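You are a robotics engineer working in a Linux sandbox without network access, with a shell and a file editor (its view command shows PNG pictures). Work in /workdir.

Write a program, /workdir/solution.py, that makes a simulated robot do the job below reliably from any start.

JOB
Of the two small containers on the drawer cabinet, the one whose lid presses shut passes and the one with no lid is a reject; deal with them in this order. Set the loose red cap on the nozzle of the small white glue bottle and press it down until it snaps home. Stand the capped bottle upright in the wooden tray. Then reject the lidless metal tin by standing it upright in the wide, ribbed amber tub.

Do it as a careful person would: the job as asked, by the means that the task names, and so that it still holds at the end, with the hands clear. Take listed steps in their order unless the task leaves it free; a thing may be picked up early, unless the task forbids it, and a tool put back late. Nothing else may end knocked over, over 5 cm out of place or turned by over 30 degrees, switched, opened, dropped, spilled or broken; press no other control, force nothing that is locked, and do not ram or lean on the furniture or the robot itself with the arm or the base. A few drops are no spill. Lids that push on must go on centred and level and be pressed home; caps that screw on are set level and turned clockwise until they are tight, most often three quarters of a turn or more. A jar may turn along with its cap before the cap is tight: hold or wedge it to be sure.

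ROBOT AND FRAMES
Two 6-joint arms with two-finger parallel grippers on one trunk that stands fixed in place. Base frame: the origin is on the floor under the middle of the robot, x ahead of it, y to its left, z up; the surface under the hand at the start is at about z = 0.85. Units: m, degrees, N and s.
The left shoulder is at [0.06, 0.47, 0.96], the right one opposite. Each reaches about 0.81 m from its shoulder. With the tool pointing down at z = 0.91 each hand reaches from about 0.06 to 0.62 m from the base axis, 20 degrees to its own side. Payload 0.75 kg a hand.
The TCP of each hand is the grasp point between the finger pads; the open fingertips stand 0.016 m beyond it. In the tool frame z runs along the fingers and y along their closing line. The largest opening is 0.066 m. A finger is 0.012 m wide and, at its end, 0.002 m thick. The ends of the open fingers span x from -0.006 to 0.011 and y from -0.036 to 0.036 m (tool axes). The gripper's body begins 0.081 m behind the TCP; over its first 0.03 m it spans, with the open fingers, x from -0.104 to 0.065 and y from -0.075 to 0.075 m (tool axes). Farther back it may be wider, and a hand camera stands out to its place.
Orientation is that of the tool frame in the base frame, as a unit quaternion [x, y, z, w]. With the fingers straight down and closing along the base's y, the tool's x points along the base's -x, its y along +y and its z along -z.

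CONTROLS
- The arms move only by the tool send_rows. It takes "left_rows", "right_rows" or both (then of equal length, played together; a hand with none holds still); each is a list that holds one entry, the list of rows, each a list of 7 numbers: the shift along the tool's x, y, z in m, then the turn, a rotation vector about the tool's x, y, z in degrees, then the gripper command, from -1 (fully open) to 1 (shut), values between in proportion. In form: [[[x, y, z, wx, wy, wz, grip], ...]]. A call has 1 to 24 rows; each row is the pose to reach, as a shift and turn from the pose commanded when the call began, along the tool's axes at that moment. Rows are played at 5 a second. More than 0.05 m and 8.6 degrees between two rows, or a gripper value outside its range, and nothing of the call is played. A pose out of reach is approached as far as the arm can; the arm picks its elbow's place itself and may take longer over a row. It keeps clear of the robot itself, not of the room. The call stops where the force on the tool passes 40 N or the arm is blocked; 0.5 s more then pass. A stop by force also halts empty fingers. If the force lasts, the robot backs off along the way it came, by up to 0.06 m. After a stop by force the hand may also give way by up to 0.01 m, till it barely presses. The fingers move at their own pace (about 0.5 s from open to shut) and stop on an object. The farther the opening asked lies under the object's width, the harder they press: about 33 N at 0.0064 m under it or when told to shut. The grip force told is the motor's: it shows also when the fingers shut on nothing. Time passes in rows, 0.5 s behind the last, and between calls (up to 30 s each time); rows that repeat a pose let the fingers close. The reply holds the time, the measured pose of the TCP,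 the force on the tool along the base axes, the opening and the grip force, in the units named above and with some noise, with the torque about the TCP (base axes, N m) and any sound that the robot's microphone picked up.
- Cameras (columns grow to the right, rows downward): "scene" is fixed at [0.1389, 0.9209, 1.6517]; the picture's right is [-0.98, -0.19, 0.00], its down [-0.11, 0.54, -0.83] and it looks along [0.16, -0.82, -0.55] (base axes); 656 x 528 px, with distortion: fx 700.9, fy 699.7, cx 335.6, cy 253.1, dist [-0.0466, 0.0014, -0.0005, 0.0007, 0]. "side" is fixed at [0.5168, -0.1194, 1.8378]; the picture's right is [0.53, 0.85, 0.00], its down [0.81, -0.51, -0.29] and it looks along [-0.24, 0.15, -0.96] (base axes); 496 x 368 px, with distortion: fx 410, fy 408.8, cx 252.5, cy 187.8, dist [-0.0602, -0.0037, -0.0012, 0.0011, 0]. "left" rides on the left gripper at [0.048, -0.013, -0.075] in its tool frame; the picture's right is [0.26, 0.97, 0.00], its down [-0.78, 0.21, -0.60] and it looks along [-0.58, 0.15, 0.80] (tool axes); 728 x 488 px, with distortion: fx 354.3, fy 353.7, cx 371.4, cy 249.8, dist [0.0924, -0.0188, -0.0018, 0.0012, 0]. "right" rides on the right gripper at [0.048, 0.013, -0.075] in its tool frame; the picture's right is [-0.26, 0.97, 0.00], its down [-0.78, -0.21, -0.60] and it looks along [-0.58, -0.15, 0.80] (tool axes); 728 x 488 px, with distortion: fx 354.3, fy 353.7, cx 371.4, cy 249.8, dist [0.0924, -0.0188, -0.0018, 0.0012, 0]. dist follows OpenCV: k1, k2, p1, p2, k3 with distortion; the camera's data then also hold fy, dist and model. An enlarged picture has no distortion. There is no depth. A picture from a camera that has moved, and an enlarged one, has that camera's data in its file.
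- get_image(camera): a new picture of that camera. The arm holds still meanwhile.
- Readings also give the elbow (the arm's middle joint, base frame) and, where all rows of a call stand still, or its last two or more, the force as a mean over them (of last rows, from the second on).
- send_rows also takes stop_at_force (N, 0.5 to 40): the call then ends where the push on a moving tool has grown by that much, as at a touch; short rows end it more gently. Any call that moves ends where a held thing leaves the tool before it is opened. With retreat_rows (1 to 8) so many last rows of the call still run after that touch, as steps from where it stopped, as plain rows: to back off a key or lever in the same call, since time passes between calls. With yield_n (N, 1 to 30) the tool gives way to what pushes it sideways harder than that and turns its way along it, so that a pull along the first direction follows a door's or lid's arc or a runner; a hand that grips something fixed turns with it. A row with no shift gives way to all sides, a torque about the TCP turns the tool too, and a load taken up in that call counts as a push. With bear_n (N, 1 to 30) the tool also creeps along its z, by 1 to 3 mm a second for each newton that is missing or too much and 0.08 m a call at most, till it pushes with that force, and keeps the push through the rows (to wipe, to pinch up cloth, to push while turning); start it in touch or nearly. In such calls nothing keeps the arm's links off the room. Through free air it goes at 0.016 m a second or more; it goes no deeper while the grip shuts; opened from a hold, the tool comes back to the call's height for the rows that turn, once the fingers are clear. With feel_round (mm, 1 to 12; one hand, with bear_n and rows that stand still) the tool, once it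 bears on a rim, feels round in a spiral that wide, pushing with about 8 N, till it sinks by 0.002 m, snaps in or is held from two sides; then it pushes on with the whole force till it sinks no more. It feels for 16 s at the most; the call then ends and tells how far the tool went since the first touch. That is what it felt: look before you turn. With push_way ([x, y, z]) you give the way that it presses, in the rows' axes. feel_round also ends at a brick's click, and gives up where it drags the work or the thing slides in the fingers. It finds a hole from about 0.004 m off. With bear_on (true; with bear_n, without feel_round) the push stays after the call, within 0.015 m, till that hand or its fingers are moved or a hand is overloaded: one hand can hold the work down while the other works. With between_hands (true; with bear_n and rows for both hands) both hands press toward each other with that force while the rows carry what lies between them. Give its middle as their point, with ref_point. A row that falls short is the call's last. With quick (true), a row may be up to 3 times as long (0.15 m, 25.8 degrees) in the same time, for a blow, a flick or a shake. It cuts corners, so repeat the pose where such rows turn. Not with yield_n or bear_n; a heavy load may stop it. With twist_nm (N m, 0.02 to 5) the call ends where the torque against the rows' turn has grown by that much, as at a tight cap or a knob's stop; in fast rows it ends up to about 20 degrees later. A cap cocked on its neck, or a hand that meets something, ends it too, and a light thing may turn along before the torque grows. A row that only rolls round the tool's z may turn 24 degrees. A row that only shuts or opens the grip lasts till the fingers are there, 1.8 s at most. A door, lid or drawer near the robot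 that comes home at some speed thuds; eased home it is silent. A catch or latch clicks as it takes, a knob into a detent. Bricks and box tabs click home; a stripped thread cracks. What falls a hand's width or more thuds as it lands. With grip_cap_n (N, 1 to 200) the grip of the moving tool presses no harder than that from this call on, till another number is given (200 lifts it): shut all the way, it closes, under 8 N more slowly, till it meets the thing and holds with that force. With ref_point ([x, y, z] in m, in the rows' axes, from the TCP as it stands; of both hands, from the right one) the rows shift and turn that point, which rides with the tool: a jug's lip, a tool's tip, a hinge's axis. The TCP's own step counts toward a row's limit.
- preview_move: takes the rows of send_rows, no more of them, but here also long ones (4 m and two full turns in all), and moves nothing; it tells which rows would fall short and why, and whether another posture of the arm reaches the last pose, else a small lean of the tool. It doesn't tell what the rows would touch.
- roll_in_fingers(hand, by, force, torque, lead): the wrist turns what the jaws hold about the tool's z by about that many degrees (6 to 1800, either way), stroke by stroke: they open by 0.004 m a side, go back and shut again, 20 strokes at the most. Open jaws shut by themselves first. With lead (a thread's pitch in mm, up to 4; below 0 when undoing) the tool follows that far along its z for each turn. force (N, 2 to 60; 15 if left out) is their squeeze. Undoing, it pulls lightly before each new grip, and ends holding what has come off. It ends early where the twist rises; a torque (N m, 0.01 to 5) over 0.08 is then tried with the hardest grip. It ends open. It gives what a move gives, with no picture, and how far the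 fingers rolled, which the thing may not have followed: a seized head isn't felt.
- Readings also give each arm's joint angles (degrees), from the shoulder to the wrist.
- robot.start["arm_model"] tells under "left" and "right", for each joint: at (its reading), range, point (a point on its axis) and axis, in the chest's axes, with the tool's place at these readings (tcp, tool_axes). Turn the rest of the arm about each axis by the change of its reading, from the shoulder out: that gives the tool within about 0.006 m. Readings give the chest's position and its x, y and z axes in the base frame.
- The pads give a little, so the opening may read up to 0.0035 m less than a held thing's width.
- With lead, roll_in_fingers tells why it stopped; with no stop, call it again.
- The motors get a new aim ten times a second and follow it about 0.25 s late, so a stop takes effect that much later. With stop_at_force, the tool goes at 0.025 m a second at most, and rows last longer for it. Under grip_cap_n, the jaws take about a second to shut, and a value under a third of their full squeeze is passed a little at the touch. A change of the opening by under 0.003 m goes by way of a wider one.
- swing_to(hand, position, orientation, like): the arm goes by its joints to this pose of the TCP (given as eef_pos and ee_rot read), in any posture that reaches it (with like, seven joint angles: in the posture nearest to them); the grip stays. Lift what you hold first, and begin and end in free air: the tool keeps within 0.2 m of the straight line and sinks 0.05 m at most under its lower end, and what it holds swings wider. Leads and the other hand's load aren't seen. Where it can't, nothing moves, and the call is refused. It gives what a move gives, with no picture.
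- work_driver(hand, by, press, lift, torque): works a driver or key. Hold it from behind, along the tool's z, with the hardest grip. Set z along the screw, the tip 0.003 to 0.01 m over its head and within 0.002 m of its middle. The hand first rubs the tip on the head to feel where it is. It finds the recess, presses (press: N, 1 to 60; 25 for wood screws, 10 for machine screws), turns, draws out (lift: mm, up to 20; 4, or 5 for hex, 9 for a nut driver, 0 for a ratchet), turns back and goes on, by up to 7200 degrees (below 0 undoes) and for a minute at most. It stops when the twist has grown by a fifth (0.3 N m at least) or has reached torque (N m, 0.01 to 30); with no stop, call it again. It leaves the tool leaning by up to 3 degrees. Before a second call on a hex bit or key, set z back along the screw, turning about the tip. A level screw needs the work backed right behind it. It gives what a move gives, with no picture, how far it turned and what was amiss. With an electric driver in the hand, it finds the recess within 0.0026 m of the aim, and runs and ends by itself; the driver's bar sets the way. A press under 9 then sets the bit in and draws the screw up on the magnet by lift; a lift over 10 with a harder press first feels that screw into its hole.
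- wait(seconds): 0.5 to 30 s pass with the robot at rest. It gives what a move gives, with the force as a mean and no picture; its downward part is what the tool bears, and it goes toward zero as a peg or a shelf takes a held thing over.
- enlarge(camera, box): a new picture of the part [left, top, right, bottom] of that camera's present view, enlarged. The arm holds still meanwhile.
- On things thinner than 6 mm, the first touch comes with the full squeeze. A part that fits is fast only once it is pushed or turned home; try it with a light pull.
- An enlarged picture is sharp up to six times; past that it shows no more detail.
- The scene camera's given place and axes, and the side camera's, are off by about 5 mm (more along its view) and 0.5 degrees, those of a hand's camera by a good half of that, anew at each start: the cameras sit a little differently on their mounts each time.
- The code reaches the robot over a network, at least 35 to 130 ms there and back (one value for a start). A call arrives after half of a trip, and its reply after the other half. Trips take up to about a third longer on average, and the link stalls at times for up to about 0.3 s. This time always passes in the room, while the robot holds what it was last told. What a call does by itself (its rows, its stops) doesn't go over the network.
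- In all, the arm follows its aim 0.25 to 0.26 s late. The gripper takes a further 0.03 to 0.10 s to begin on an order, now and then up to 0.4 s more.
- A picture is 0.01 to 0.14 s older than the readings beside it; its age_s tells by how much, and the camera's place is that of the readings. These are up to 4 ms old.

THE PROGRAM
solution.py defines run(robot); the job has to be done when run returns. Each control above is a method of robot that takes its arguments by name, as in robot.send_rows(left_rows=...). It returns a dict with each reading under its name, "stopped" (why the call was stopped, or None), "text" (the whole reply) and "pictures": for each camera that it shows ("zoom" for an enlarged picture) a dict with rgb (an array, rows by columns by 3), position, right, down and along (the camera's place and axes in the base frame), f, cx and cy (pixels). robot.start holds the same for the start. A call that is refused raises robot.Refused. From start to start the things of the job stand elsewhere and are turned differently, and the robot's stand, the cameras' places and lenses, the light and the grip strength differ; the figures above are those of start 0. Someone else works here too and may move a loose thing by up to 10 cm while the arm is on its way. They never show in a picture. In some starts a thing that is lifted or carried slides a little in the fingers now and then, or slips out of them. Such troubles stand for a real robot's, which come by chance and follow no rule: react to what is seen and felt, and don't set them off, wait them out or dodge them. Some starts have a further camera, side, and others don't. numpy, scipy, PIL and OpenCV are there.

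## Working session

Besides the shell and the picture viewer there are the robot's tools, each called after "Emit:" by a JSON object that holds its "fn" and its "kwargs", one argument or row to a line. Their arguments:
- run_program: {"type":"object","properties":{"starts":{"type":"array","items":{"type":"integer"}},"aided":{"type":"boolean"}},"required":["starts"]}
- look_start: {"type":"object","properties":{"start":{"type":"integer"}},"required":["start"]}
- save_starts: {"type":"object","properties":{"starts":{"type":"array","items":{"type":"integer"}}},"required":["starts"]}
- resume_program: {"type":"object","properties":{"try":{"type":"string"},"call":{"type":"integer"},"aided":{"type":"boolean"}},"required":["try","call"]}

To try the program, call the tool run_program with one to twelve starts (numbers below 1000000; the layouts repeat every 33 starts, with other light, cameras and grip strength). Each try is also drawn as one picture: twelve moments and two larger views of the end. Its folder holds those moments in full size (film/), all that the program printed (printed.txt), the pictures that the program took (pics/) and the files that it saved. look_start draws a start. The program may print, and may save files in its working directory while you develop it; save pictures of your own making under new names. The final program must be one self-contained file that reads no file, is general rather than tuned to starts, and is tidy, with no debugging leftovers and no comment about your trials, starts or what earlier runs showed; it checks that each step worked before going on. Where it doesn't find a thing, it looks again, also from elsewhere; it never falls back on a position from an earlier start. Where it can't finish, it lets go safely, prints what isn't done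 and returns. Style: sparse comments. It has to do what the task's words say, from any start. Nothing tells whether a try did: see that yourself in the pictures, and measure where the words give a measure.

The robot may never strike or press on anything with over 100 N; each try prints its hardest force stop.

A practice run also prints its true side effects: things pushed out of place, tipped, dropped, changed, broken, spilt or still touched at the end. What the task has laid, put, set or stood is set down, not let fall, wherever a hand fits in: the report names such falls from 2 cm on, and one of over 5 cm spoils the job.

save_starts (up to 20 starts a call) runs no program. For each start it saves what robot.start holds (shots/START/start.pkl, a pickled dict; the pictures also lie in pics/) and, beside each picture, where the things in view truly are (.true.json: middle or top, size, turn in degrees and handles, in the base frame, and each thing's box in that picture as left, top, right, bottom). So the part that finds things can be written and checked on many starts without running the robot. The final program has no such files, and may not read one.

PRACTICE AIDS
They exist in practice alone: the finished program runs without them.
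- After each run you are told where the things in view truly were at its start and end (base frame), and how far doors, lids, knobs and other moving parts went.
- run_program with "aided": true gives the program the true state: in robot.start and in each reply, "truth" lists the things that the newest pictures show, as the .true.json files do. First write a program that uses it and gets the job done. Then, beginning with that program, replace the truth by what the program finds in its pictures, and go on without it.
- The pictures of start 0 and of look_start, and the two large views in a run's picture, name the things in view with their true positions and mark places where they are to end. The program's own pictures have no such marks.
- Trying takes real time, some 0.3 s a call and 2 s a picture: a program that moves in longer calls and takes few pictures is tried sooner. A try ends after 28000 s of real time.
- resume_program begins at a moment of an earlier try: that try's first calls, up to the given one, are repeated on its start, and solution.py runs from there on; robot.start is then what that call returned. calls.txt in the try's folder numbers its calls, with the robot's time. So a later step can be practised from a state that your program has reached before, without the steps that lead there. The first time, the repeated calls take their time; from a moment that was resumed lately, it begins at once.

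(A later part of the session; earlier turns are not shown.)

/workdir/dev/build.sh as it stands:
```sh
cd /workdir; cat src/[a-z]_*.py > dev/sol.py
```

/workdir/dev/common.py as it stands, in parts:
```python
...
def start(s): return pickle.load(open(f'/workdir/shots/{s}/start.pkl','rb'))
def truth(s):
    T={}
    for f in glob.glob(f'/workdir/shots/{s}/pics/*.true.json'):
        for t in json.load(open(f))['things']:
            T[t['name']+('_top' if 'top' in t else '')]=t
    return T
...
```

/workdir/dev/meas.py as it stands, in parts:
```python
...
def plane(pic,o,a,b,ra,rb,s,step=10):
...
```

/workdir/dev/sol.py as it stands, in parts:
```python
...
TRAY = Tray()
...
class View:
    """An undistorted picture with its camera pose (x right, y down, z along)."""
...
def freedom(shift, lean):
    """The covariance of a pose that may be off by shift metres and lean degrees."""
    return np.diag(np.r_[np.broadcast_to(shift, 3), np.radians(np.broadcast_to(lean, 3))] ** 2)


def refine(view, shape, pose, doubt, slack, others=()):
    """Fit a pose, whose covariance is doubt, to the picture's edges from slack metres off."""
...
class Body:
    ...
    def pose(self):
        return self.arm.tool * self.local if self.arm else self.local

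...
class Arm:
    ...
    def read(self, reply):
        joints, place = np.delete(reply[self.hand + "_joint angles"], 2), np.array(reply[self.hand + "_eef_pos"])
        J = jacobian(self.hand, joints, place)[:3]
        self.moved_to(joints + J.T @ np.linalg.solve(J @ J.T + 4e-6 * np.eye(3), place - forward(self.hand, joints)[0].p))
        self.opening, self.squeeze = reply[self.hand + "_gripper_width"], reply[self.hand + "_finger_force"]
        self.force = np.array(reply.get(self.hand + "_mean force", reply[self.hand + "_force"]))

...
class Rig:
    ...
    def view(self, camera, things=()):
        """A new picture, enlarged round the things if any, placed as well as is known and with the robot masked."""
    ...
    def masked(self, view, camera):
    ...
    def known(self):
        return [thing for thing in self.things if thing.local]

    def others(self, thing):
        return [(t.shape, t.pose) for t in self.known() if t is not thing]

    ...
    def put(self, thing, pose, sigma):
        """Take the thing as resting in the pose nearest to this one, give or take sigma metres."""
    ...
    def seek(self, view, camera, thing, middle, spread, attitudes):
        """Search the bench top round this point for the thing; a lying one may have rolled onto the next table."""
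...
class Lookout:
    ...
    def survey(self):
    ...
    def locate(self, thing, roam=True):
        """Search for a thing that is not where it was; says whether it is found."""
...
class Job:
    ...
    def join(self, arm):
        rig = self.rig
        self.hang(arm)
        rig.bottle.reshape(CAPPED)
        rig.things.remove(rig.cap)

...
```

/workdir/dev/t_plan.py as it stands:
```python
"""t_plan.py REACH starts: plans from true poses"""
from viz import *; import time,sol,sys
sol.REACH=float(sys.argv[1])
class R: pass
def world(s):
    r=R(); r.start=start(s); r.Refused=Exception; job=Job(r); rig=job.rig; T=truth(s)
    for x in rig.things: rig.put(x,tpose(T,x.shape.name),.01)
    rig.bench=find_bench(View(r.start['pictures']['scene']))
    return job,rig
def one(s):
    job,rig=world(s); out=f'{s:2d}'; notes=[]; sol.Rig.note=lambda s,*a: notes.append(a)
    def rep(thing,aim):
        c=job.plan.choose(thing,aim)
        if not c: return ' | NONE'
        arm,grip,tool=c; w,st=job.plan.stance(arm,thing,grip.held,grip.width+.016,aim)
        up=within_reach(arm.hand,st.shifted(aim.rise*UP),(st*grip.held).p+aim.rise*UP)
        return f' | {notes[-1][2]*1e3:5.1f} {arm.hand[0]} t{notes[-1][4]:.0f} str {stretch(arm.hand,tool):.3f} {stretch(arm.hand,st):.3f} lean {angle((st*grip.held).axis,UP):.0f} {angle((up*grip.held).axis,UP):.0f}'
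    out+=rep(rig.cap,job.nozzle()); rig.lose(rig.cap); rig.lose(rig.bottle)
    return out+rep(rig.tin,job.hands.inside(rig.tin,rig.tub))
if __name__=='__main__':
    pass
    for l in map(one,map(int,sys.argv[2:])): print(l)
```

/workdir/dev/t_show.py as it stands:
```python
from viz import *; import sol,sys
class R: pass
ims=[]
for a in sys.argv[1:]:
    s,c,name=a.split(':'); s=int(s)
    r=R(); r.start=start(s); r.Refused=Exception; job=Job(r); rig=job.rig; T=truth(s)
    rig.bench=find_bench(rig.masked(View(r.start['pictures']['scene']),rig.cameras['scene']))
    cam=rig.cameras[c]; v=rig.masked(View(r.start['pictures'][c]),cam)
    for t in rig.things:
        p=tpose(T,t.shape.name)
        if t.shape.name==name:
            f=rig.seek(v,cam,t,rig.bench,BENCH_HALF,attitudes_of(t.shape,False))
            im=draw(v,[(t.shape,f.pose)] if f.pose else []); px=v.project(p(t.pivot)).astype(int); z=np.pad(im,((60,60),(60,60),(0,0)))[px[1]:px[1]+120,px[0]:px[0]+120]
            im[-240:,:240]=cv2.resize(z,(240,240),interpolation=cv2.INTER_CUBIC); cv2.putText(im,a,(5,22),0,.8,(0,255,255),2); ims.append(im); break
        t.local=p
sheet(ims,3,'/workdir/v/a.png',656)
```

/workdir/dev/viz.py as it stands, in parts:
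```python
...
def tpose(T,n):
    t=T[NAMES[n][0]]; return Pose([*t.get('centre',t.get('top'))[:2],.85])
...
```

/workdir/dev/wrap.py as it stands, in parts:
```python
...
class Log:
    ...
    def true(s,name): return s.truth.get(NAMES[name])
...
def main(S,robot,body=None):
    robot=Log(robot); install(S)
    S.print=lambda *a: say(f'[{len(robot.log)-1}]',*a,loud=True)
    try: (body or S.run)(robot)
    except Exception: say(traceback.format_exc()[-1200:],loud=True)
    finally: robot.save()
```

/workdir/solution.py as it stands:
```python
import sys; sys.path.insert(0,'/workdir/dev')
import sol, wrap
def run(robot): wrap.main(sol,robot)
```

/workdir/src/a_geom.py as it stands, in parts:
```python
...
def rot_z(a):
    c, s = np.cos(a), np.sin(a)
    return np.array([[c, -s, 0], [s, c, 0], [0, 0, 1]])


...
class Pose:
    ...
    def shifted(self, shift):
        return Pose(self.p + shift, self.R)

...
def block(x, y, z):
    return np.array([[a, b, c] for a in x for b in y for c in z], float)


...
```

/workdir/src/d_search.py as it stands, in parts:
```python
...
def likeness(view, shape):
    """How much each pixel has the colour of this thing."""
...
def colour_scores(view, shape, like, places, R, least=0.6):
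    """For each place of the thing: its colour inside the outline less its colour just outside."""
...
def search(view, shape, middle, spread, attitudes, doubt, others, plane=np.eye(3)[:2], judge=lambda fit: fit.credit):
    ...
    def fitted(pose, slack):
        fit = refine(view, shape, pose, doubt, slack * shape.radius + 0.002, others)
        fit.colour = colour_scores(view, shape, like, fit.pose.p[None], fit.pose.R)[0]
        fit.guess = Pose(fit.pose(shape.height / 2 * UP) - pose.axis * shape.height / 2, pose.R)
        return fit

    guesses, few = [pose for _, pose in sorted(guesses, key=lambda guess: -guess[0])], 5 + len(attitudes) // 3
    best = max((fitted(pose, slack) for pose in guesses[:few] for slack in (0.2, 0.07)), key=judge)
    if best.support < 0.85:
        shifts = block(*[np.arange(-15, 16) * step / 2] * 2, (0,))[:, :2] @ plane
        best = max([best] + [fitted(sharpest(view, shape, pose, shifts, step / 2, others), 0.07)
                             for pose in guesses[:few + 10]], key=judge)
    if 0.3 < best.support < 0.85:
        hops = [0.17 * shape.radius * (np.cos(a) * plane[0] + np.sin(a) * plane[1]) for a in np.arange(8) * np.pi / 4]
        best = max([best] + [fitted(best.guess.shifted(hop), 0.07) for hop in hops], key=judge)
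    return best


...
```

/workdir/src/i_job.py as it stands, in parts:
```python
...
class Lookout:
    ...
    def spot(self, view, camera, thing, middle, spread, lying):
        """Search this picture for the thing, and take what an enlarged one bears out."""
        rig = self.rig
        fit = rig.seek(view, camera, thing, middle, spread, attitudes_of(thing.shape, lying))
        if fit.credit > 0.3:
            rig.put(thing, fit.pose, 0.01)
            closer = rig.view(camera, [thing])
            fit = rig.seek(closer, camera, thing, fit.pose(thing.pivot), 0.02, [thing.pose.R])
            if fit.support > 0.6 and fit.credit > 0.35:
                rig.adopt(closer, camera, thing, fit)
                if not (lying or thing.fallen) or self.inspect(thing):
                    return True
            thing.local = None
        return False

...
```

```bash
cd /workdir/dev; export OMP_NUM_THREADS=1; sed -i 's/rig.bench=find_bench(.*$/rig.bench=find_bench({c:rig.masked(View(r.start["pictures"][n]),c) for n,c in rig.cameras.items()})/' t_first.py t_show.py t_plan.py; python t_first.py scene
```

```text
4 scene tray err 18 s0.84 f0.63 c0.96 cr0.84 vis0.71
6 scene tray err 12 s0.76 f0.65 c0.59 cr0.75 vis0.80
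12 scene tray err 18 s0.93 f0.87 c0.80 cr0.93 vis0.88
20 scene tray err 11 s0.80 f0.72 c0.61 cr0.80 vis1.00
21 scene tray err 53 s0.70 f0.59 c0.75 cr0.70 vis0.80
68 scene tray err 8 s0.68 f0.61 c0.79 cr0.68 vis0.84
72 scene tray err 7 s0.80 f0.66 c0.67 cr0.80 vis0.88
80 scene tray err 18 s0.83 f0.66 c0.72 cr0.83 vis1.00
80 scene bottle err 11 s0.89 f0.65 c0.53 cr0.33 vis0.36
80 scene cap err 213 s0.27 f0.19 c0.00 cr0.00 vis0.12
83 scene tray err 6 s0.77 f0.59 c0.68 cr0.77 vis1.00
99 scene tin err 5 s0.97 f0.80 c0.12 cr0.20 vis0.77
103 scene cap err 33 s1.00 f0.87 c0.99 cr1.00 vis1.00
107 scene tray err 2 s0.76 f0.60 c0.74 cr0.76 vis1.00
Still running in the background as job /tmp/bash_jobs.1000/83f4ec93a27a (pid 10121).
```

```bash
tail -n +14 /tmp/bash_jobs.1000/83f4ec93a27a/stdout; cd /workdir/dev; export OMP_NUM_THREADS=1; python t_show.py 21:scene:tray 68:scene:tray 119:scene:tray 83:scene:tray 6:scene:tray 107:scene:tray
```

```text
107 scene tray err 2 s0.76 f0.60 c0.74 cr0.76 vis1.00
107 scene bottle err 340 s0.32 f0.20 c0.78 cr0.11 vis0.31
113 scene tray err 13 s0.78 f0.54 c0.93 cr0.78 vis0.65
119 scene tray err 27 s0.61 f0.43 c0.81 cr0.58 vis0.46
132 scene tray err 20 s0.93 f0.88 c0.85 cr0.93 vis1.00
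135 scene tray err 9 s0.79 f0.67 c0.73 cr0.79 vis0.62
143 scene tin err 112 s0.29 f0.20 c0.20 cr0.03 vis0.23
('scene', 'tub') 83 [0.84 0.86 0.88 0.84 0.86 0.88]
('scene', 'tray') 69 [0.8  0.83 0.89 0.8  0.83 0.89]
('scene', 'tin') 81 [0.64 0.77 0.91 0.64 0.75 0.88]
('scene', 'bottle') 81 [0.65 0.71 0.77 0.52 0.62 0.77]
('scene', 'cap') 81 [0.7  1.   1.   0.62 1.   1.  ]
886.9661374092102
```

View /workdir/v/a.png

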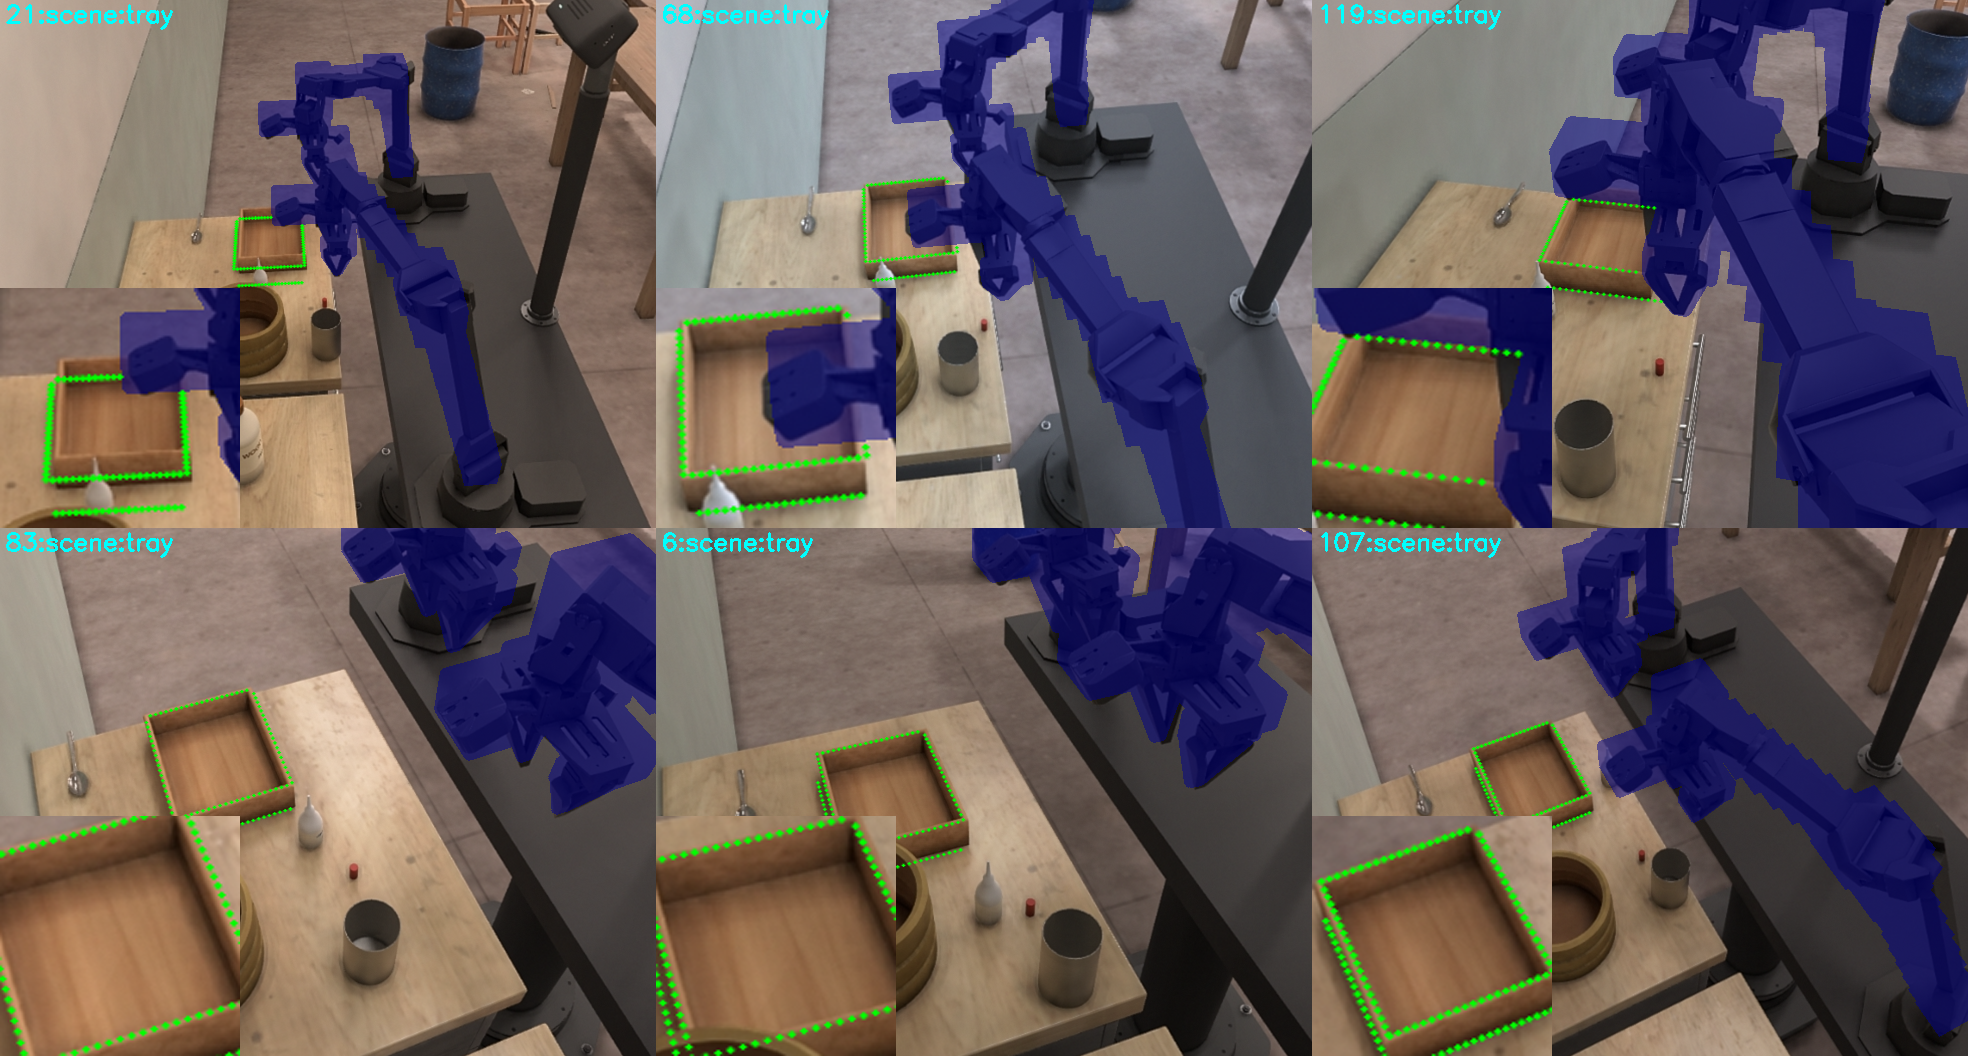

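```bash
cd /workdir; export OMP_NUM_THREADS=1; python - <<'E'
p='src/d_search.py'; s=open(p).read()
old=s[s.index("    if 0.3 < best.support < 0.85:"):s.index("    return best\n")]
new='''    for hop in (0.4, 0.17):
        if 0.3 < best.support < 0.85:
            hops = [hop * shape.radius * (np.cos(a) * plane[0] + np.sin(a) * plane[1]) for a in np.arange(8) * np.pi / 4]
            best = max([best] + [fitted(best.guess.shifted(shift), 0.07) for shift in hops], key=judge)
'''
open(p,'w').write(s.replace(old,new))
E
sh dev/build.sh; cd dev; python t_first.py scene tray 21 119 68 83 6 107 113 135 20 72; grep -n "class Tray" -A32 ../src/b_shapes.py
```

```text
21 scene tray err 66 s0.71 f0.61 c0.64 cr0.71 vis0.80
119 scene tray err 27 s0.61 f0.43 c0.81 cr0.58 vis0.46
68 scene tray err 8 s0.68 f0.61 c0.79 cr0.68 vis0.84
83 scene tray err 27 s0.78 f0.73 c0.67 cr0.78 vis1.00
6 scene tray err 12 s0.76 f0.65 c0.59 cr0.75 vis0.80
107 scene tray err 2 s0.76 f0.60 c0.74 cr0.76 vis1.00
113 scene tray err 23 s0.78 f0.70 c0.71 cr0.78 vis0.65
135 scene tray err 9 s0.79 f0.67 c0.73 cr0.79 vis0.62
20 scene tray err 11 s0.80 f0.72 c0.61 cr0.80 vis1.00
72 scene tray err 7 s0.80 f0.66 c0.67 cr0.80 vis0.88
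40.669546127319336
66:class Tray:
67-    name, half, height, wall, floor = "tray", np.array([0.085, 0.105]), 0.05, 0.008, 0.008
68-    radius, rounding, error = 0.135, 2.7 * MM, 1.2 * MM
69-
70-    def margin(self, point):
71-        return (self.half - self.wall - np.abs(point[:2])).min()
72-
73-    def distance(self, points):
74-        side, z = np.abs(points[..., :2]) - self.half, points[..., 2]
75-        out = np.where(side.max(-1) > 0, np.linalg.norm(np.maximum(side, 0), axis=-1), side.max(-1))
76-        off, over = np.maximum(out, -out - self.wall), z - self.height
77-        walls = np.where((off > 0) & (over > 0), np.hypot(off, over), np.maximum(off, over))
78-        return np.minimum(walls, np.maximum(out, z - self.floor))
79-
80-    def edges(self, eye):
81-        """The outlines of the rounded edges: inner rim and foot of a wall that faces the eye, else its outer rim."""
82-        points, normals, r = [], [], self.rounding
83-        for out in np.vstack([np.eye(3)[:2], -np.eye(3)[:2]]):
84-            along = np.cross(UP, out)
85-            foot = (out + np.linspace(-0.9, 0.9, 20)[:, None] * along) * np.r_[self.half, 0]
86-            rim = foot + (self.height - r) * UP
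87-            near = [(rim - (self.wall - r) * out, UP - out), (foot + r * (UP - out), out - UP)]
88-            for line, side in near if (eye - foot[0]) @ out > 0 else [(rim - r * out, UP + out)]:
89-                normal = unit(np.cross(along, line - eye))
90-                normals.append(normal * np.sign(normal @ side)[:, None])
91-                points.append(line + r * normals[-1])
92-        return np.vstack(points), np.vstack(normals)
93-
94-    def hull(self):
95-        return block((-self.half[0], 0, self.half[0]), (-self.half[1], 0, self.half[1]), (0, self.height))
96-
97-
98-class Fingers:
```

```bash
cd /workdir; export OMP_NUM_THREADS=1; sed -n 70,185p src/c_view.py
```

```text
        """The box in the camera's own picture that holds these points."""
        c = (points - self.pose.p) @ self.pose.R
        c[:, :2] = np.clip(c[:, :2] / np.maximum(c[:, 2:], 0.01), -1.2, 1.2)
        c[:, 2] = 1
        pixels = cv2.projectPoints(c, np.zeros(3), np.zeros(3), self.raw, self.dist)[0][:, 0]
        low, high = pixels.min(0), pixels.max(0)
        half = np.minimum(np.maximum((high - low) / 2, self.size / 13), self.size / 2)
        middle = np.clip((low + high) / 2, half, self.size - half)
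        return [int(v) for v in (*np.ceil(middle - half), *np.floor(middle + half))]

    def find_edges(self, pixels, normals, reach):
        """Offset along each normal of the likeliest colour edge within reach pixels, and its strength."""
        step = max(0.5, reach / 14)
        n = int(np.ceil(reach / step)) + 2
        across = np.arange(-n, n + 1) * step
        along = np.array([-2, -1, 0, 1, 2]) * min(max(0.8, step), 2.0)
        tangents = normals[:, ::-1] * [1, -1]
        at = (pixels[:, None, None] + across[None, :, None, None] * normals[:, None, None]
              + along[None, None, :, None] * tangents[:, None, None])
        strip = self.sample(self.colour, at).mean(2) * [2.5, 2.5, 1]
        k = 1 if step >= 0.9 else 2
        padded = np.pad(strip, ((0, 0), (k, k), (0, 0)), "edge")
        jump = np.linalg.norm(padded[:, 2 * k:] - padded[:, :-2 * k], axis=2)
        left, mid, right = jump[:, :-2], jump[:, 1:-1], jump[:, 2:]
        merit = np.where((mid >= left) & (mid >= right), np.minimum(mid, 0.5), 0)
        best = (merit * np.exp(-0.5 * (across[1:-1] / (0.75 * reach)) ** 2)).argmax(1)
        i = np.arange(len(pixels))
        l, m, r = left[i, best], mid[i, best], right[i, best]
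        offset = across[1:-1][best] + step * np.clip(0.5 * (l - r) / np.minimum(l - 2 * m + r, -1e-9), -1, 1)
        if step < 0.9:
            offset = offset + self.steepest(pixels + offset[:, None] * normals, normals, tangents)
        return offset, merit[i, best]

    def steepest(self, pixels, normals, tangents):
        """How far from these edge points the plain picture changes most; its logarithm leans to the dark side."""
        across = np.arange(-5, 6) * 0.5
        at = (pixels[:, None, None] + across[None, :, None, None] * normals[:, None, None]
              + np.arange(-2, 3)[None, None, :, None] * 0.8 * tangents[:, None, None])
        strip = self.sample(self.plain, at).mean(2)
        strip = 2 * strip - strip.mean(2, keepdims=True) * 1.2
        change = np.diff(strip, axis=1)
        slope = np.maximum((change * change[:, 3:7].sum(1, keepdims=True)).sum(2), 0)
        weight = np.maximum(slope - 0.5 * slope[:, 2:8].max(1, keepdims=True), 0) + 1e-6
        return weight @ (across[1:] - 0.25) / weight.sum(1)


def hidden(points, eye, things):
    """Which points lie behind one of the (shape, pose) things as seen from eye."""
    out = np.zeros(len(points), bool)
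    ways = unit(eye - points)
    for shape, pose in things:
        middle = pose([0, 0, shape.height / 2])
        span = np.hypot(shape.radius, shape.height / 2)
        far = ((middle - points) * ways).sum(1)[:, None] + np.linspace(-span, span, 48)
        way = pose.inv()(points[:, None] + far[..., None] * ways[:, None])
        out |= ((shape.distance(way) < -0.02 * shape.radius) & (far > 0.05 * span)).any(1)
    return out


def outline(view, shape, pose, others):
    """Visible model edges: points, their pixels and their normals in the picture."""
    points, normals = shape.edges(pose.inv()(view.pose.p))
    points, normals = pose(points), unit((normals @ pose.R.T @ view.pose.R)[:, :2])
    pixels = view.project(points)
    own = ~hidden(points, view.pose.p, [(shape, pose)])
    keep = own & view.sees(pixels) & ~hidden(points, view.pose.p, others)
    return points[keep], pixels[keep], normals[keep], keep.sum() / max(own.sum(), 1)


class Fit:
    """A fitted pose; support is the share of the visible edges that the picture bears out, and firm is that share
    in the weakest direction. The edges alone would move it on by pull, with the covariance scatter."""

    def __init__(self, pose, support=0.0, firm=0.0, seen=0.0, pull=None, scatter=None):
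        self.pose, self.support, self.firm, self.seen, self.pull, self.scatter = pose, support, firm, seen, pull, scatter
        self.colour, self.guess = 0.0, pose

    @property
    def merit(self):
        return self.support * ramp(self.colour, 0, 0.6) * ramp(self.seen, 0.1, 0.6)

    @property
    def credit(self):
        """The merit of a find, which two long edges alone do not make."""
        return self.merit * ramp(self.firm, 0.1, 0.4)


def freedom(shift, lean):
    """The covariance of a pose that may be off by shift metres and lean degrees."""
    return np.diag(np.r_[np.broadcast_to(shift, 3), np.radians(np.broadcast_to(lean, 3))] ** 2)


def refine(view, shape, pose, doubt, slack, others=()):
    """Fit a pose, whose covariance is doubt, to the picture's edges from slack metres off."""
    pivot, prior = np.array([0, 0, shape.height / 2]), np.linalg.inv(doubt)
    first, scale = pose, view.f / max((pose(pivot) - view.pose.p) @ view.pose.axis, 0.02)
    fine = float(np.clip(0.3 * MM * scale, 1.2, 3.0))
    for reach in np.r_[np.geomspace(max(slack * scale, 2 * fine), 2 * fine, 6), 2 * fine, 1.5 * fine]:
        points, pixels, normals, seen = outline(view, shape, pose, others)
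        if len(points) < 12:
            return Fit(first)
        offset, strength = view.find_edges(pixels, normals, reach)
        c, centre = (points - view.pose.p) @ view.pose.R, pose(pivot)
        slope = view.f / c[:, 2:] * np.c_[normals, -(normals * c[:, :2]).sum(1) / c[:, 2]] @ view.pose.R.T
        J = np.c_[slope, np.cross(points - centre, slope)]
        done = np.r_[centre - first(pivot), rotvec(pose.R @ first.R.T)]
        trust, step = np.clip((strength - 0.02) / 0.12, 0, 1), np.zeros(6)
        for width in (1.5, 1.0, 0.7, 0.5):
            w = trust * np.maximum(1 - ((offset - J @ step) / (width * reach)) ** 2, 0) ** 2 / (0.4 * reach) ** 2
            step = np.linalg.solve((J.T * w) @ J + prior, J.T @ (w * offset) - prior @ done)
        pose = pose.turned(turn(step[3:]), centre).shifted(step[:3])
    rest = offset - J @ step
    borne = (np.abs(rest) < 0.7 * fine) * ramp(strength, 0.02, 0.08)
    firm = eigvalsh((normals.T * borne) @ normals, normals.T @ normals + 0.03 * len(points) * np.eye(2))[0]
    scatter = np.linalg.inv((J.T * w) @ J + np.linalg.inv(freedom(0.1, 40)))
    return Fit(pose, borne.mean(), firm, seen, scatter @ J.T @ (w * rest), scatter)
```

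```bash
cd /workdir; export OMP_NUM_THREADS=1; python - <<'E'
p='src/d_search.py'; s=open(p).read()
old=s[s.index("    for hop in (0.4, 0.17):"):s.index("    return best\n")]
new='''    if 0.3 < best.support < 0.85:
        hops = [0.17 * shape.radius * (np.cos(a) * plane[0] + np.sin(a) * plane[1]) for a in np.arange(8) * np.pi / 4]
        best = max([best] + [fitted(best.guess.shifted(hop), 0.07) for hop in hops], key=judge)
'''
open(p,'w').write(s.replace(old,new))
E
sh dev/build.sh; cd dev; cat > t_tr.py <<'E'
from viz import *; import sol,sys
class R: pass
for s in map(int,sys.argv[1:]):
    r=R(); r.start=start(s); r.Refused=Exception; job=Job(r); rig=job.rig; T=truth(s)
    cam=rig.cameras['scene']; v=rig.masked(View(r.start['pictures']['scene']),cam)
    rig.tub.local=tpose(T,'tub'); t=rig.tray
    p=Pose(tpose(T,'tray').p,rot_z(np.radians(T['wooden tray_top']['yaw']-90))); like=likeness(v,TRAY)
    doubt=freedom([0.02,0.02,0.004],[.3,.3,10]); F=[]
    for d in block(np.arange(-.03,.031,.01),np.arange(-.07,.071,.01),(0,)):
        f=refine(v,TRAY,p.shifted(d),doubt,0.07*TRAY.radius+.002,rig.others(t)); f.colour=colour_scores(v,TRAY,like,f.pose.p[None],f.pose.R)[0]; F.append(f)
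    out=[]
    for f in sorted(F,key=lambda f:-f.support):
        if all(np.linalg.norm(f.pose.p-g.pose.p)>.008 for g in out): out.append(f)
    print(s,' | '.join(f'{((f.pose.p-p.p)*1e3).round()} s{f.support:.2f} f{f.firm:.2f} c{f.colour:.2f}' for f in out[:4]))
E
python t_tr.py 21 119 68 83 113 6 135 107
```

```text
21 [ 6. 56. -6.] s0.68 f0.59 c0.74 | [ 6. 73. -7.] s0.68 f0.56 c0.65 | [ 6. 20. -4.] s0.67 f0.58 c0.82 | [-11.  25.  -0.] s0.60 f0.54 c0.76
119 [-14.   8.   2.] s0.75 f0.64 c0.89 | [ 4.  5. -1.] s0.73 f0.62 c0.92 | [-26.   7.   1.] s0.69 f0.64 c0.42 | [  4. -49.  -1.] s0.64 f0.50 c0.40
68 [-4. -7. -3.] s0.71 f0.66 c0.86 | [ 5. 35. -7.] s0.70 f0.57 c0.68 | [ 5. -6. -2.] s0.69 f0.62 c0.79 | [-29.  -7.  -2.] s0.61 f0.42 c0.34
83 [ 6. 45. -7.] s0.79 f0.68 c0.59 | [ 6.  9. -4.] s0.74 f0.59 c0.72 | [ 25.  38. -15.] s0.73 f0.65 c0.76 | [ 25.  -1. -13.] s0.62 f0.54 c0.85
113 [ 3. 14. -6.] s0.79 f0.57 c0.94 | [  0. -22.   1.] s0.78 f0.70 c0.70 | [-14.  15.  -5.] s0.70 f0.62 c0.96 | [-16. -21.   2.] s0.65 f0.53 c0.69
6 [-3. 12. -7.] s0.75 f0.66 c0.51 | [ -4. -40. -10.] s0.65 f0.58 c0.56 | [ 4. 65. -4.] s0.63 f0.47 c0.49 | [ -6.  50. -16.] s0.63 f0.53 c0.51
135 [2. 8. 4.] s0.78 f0.66 c0.73 | [-14.   5.   1.] s0.70 f0.63 c0.72 | [  4. -51.   1.] s0.65 f0.55 c0.51 | [-30.   6.   2.] s0.63 f0.49 c0.55
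107 [-0.  4. -6.] s0.73 f0.57 c0.74 | [7. 9. 3.] s0.72 f0.63 c0.83 | [18.  2. -9.] s0.65 f0.54 c0.82 | [ 18.  39. -12.] s0.64 f0.54 c0.69
```

```bash
cd /workdir; python - <<'E'
p='src/i_job.py'; s=open(p).read()
s=s.replace('''            rig.put(thing, fit.pose, 0.01)
            closer = rig.view(camera, [thing])
            fit = rig.seek(closer, camera, thing, fit.pose(thing.pivot), 0.02, [thing.pose.R])
''','''            spread = max(0.02, 0.5 * thing.shape.radius)
            rig.put(thing, fit.pose, spread / 2)
            closer = rig.view(camera, [thing])
            fit = rig.seek(closer, camera, thing, fit.pose(thing.pivot), spread, [thing.pose.R])
''')
open(p,'w').write(s)
E
cat dev/exp7.py; cat dev/wrap.py | head -70; cat dev/audit.py
```

```text
"""survey only, then try to take the spoon for the bottle or tin"""
import sol, wrap, numpy as np
def body(robot):
    job=sol.Job(robot); rig=job.rig; job.eyes.survey()
    wrap.say('survey',[t.shape.name for t in rig.things if not t.local],loud=True)
    for t in rig.things:
        if not t.local: wrap.say('locate',t.shape.name,job.eyes.locate(t),loud=True)
    wrap.say(' '.join(f"{t.shape.name}{np.linalg.norm((t.middle-robot.true(t.shape.name)['centre'])[:2])*1e3:.0f}" for t in rig.known() if robot.true(t.shape.name)),loud=True)
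    out=[]; tr=sol.Rig.trace
    def trace(rig,view,camera,thing,fit): tr(rig,view,camera,thing,fit); out.append(f'{camera.name[:2]}{view.f:.0f}:{fit.support:.2f}/{fit.credit:.2f}')
    sol.Rig.trace=trace; rig.bottle.local=None; p=rig.tray.middle+[.19,-.07,0]
    for c in rig.cameras.values():
        if c.name!='left' and job.eyes.spot(rig.view(c),c,rig.bottle,p,.07,False): out.append('FALSE'); rig.bottle.local=None
    wrap.say(*out,loud=True); sol.Rig.trace=tr
def run(robot): wrap.main(sol,robot,body)
"""dev-only: logging wrapper and traces."""
import pickle, time, sys, os, numpy as np, cv2, traceback
np.set_printoptions(precision=1,suppress=True,linewidth=220)
NAMES={'cap':'nozzle cap','bottle':'labelled thin-glue bottle','tin':'swab tin','tub':'amber glue tub','tray':'wooden tray'}
OUT=[None]; FITS=[]
def say(*a,loud=False):
    print(*a,file=OUT[0],flush=True)
    if loud: sys.__stdout__.write(' '.join(map(str,a))+'\n') if sys.stdout is None else REAL(*a)
REAL=print
class Log:
    def __init__(s,robot): s.r=robot; s.log=[('start',{},robot.start,{})]; s.start=robot.start; s.Refused=robot.Refused; s.truth={}; s.keep(robot.start)
    def keep(s,r):
        for t in r.get('truth',[]):
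            if 'centre' in t:
                old=s.truth.get(t['name']); s.truth[t['name']]=t
    def __getattr__(s,n):
        def f(**k):
            try: out=getattr(s.r,n)(**k)
            except s.Refused as e: say('REFUSED',n,e,loud=True); raise
            s.log.append((n,k,out,{})); s.keep(out)
            if out.get('stopped'): say(f'[{len(s.log)-1}] STOPPED',out['stopped'],loud=True)
            if out.get('heard'): say(f'[{len(s.log)-1}] SOUND',out['heard'],loud=True)
            return out
        return f
    def save(s):
        for n,k,o,_ in s.log[1:]:
            for p in (o.get('pictures') or {}).values(): p['jpg']=cv2.imencode('.jpg',p.pop('rgb'),[cv2.IMWRITE_JPEG_QUALITY,97,cv2.IMWRITE_JPEG_SAMPLING_FACTOR,cv2.IMWRITE_JPEG_SAMPLING_FACTOR_444])[1]
        pickle.dump(s.log,open('log.pkl','wb')); pickle.dump(FITS,open('fits.pkl','wb'))
    def true(s,name): return s.truth.get(NAMES[name])
def install(S):
    os.makedirs('tr',exist_ok=True); FITS.clear(); OUT[0]=open('log.txt','w')
    def trace(rig,view,camera,thing,fit):
        n=len(rig.robot.log)-1
        if fit.pose is None or fit.pull is None: say(f'   [{n}] {camera.name} {thing.shape.name} none'); return
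        s=f'   [{n}] {camera.name} f{view.f:.0f} {thing.shape.name} s{fit.support:.2f}/{fit.firm:.2f} c{fit.colour:.2f} v{fit.seen:.2f}'
        if thing.local:
            miss,noise=S.measurement(view,thing,fit); say(s,'miss',miss[:3]*1e3,np.degrees(miss[3:]),f'z{rig.surprise(view,camera,thing,fit):.1f}')
        else: say(s,'at',fit.pose(thing.pivot)*1e3,fit.pose.axis)
        if fit.support>.5: FITS.append(dict(i=n,cam=camera.name,name=thing.shape.name,capped=thing.shape is S.CAPPED,held=bool(thing.arm),pose=(fit.pose.p,fit.pose.R),exp=(thing.pose.p,thing.pose.R) if thing.local else None,vpose=(view.pose.p,view.pose.R),open=cv2.imencode('.png',view.open)[1],others=[(s.name,p.p,p.R) for s,p in rig.others(thing)],f=view.f,sup=fit.support,seen=fit.seen))
        if getattr(view,'_im',None) is None:
            view._im=view.rgb.copy(); m=view.open<1; view._im[m]=view._im[m]//2+np.array([0,0,70],np.uint8)
        for pose,col in ((thing.pose if thing.local else None,(255,255,0)),(fit.pose,(0,255,0))):
            if pose is not None:
                for u,v in S.outline(view,thing.shape,pose,rig.others(thing))[1]: cv2.circle(view._im,(int(u*16),int(v*16)),16,col,-1,cv2.LINE_AA,4)
        cv2.imwrite(f'tr/{n:03d}_{camera.name}.jpg',view._im[...,::-1])
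    S.Rig.trace=trace
    def note(rig,*a):
        say(f'[{len(rig.robot.log)-1}]',*[round(float(x),4) if isinstance(x,(float,np.floating)) else x for x in a])
    S.Rig.note=note
    def errs(rig): return ' '.join(f"{t.shape.name}{(t.middle-rig.robot.true(t.shape.name)['centre'])*1e3}" for t in rig.known() if rig.robot.true(t.shape.name))
    for cls,name in [(c,n) for c in (S.Job,S.Hands,S.Lookout) for n in vars(c) if n in ('survey','locate','pick','set_down','cap_bottle','recover','release','shift','pull','inspect','stand_up','put_aside')]:
        def deco(fn,name):
            def g(job,*a,**k):
                tag=name+' '+(a[0].shape.name if a and hasattr(a[0],'shape') else '')
                say(f'[{len(job.rig.robot.log)-1}] >> {tag} t={time.process_time():.0f}')
                r=fn(job,*a,**k); say(f'[{len(job.rig.robot.log)-1}] << {tag}',r,errs(job.rig)); return r
            return g
        setattr(cls,name,deco(getattr(cls,name),name))
def main(S,robot,body=None):
    robot=Log(robot); install(S)
    S.print=lambda *a: say(f'[{len(robot.log)-1}]',*a,loud=True)
    try: (body or S.run)(robot)
    except Exception: say(traceback.format_exc()[-1200:],loud=True)
    finally: robot.save()
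"""audit.py RUN: near misses in aided runs"""
import pickle,glob,sys,re,numpy as np
np.set_printoptions(precision=0,suppress=True)
N={'nozzle cap':'cap','labelled thin-glue bottle':'bottle','swab tin':'tin','amber glue tub':'tub','wooden tray':'tray'}
for d in sorted(glob.glob(f'/workdir/runs/{sys.argv[1]}*'),key=lambda d:(d[14:17],int(d.split('start')[1]))):
    L=pickle.load(open(d+'/log.pkl','rb')); out=[]; last={}; shut={'left':-1,'right':-1}; held={}; tilt={}; fmax=0; idle={}
    for i,(n,k,o,_) in enumerate(L):
        for h in shut:
            if k.get(h+'_rows'): shut[h]=k[h+'_rows'][0][-1][6]
        for t in o.get('truth',[]):
            if t['name'] in N and 'centre' in t:
                m=N[t['name']]; c=np.array(t['centre']); tilt[m]=max(tilt.get(m,0),t['tilt'])
                if m in last:
                    c0,i0=last[m]; mv=np.linalg.norm(c-c0)
                    if mv>.0025 and (m in('tub','tray') or not any(held.get(j) for j in range(i0,i+1)) and 1 not in shut.values()): out.append(f'{m}@{i0}-{i}:{mv*1e3:.0f}')
                last[m]=(c,i)
        held[i]=1 in shut.values()
    T=open(d+'/log.txt').read(); err={}
    for l in T.splitlines():
        if '<<' in l:
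            for m,v in re.findall(r'(\w+)\[([^\]]*)\]',l): err[m]=max(err.get(m,0),np.linalg.norm([float(x) for x in v.split()]))
    low=len([1 for x in re.findall(r' s(\d\.\d\d)/',T) if float(x)<.6])
    print(d[14:],len(L),'| moved',*out,'| tilt',*[f'{m}{v}' for m,v in tilt.items() if v>3],'| err',*[f'{m}{v:.0f}' for m,v in err.items() if v>9],'| low',low,*re.findall(r'Trouble: (.*)',T),*re.findall(r'>> (locate \w+|shift \w+|stand_up \w+)',T))
```

```bash
cd /workdir; sh dev/build.sh; cat > dev/exp8.py <<'E'
"""survey only"""
import sol, wrap, numpy as np
def body(robot):
    job=sol.Job(robot); rig=job.rig; job.eyes.survey()
    out=[f'bench{rig.bench[:2]*1e3}']
    for t in rig.things:
        if not t.local: out.append(f'locate {t.shape.name} {job.eyes.locate(t)}')
    wrap.say(*out,' '.join(f"{t.shape.name}{np.linalg.norm((t.middle-robot.true(t.shape.name)['centre'])[:2])*1e3:.0f}" for t in rig.known() if robot.true(t.shape.name)),loud=True)
def run(robot): wrap.main(sol,robot,body)
E
printf "import sys; sys.path.insert(0,'/workdir/dev')\nfrom exp8 import run\n" > solution.py
```

```text
(no output)
```

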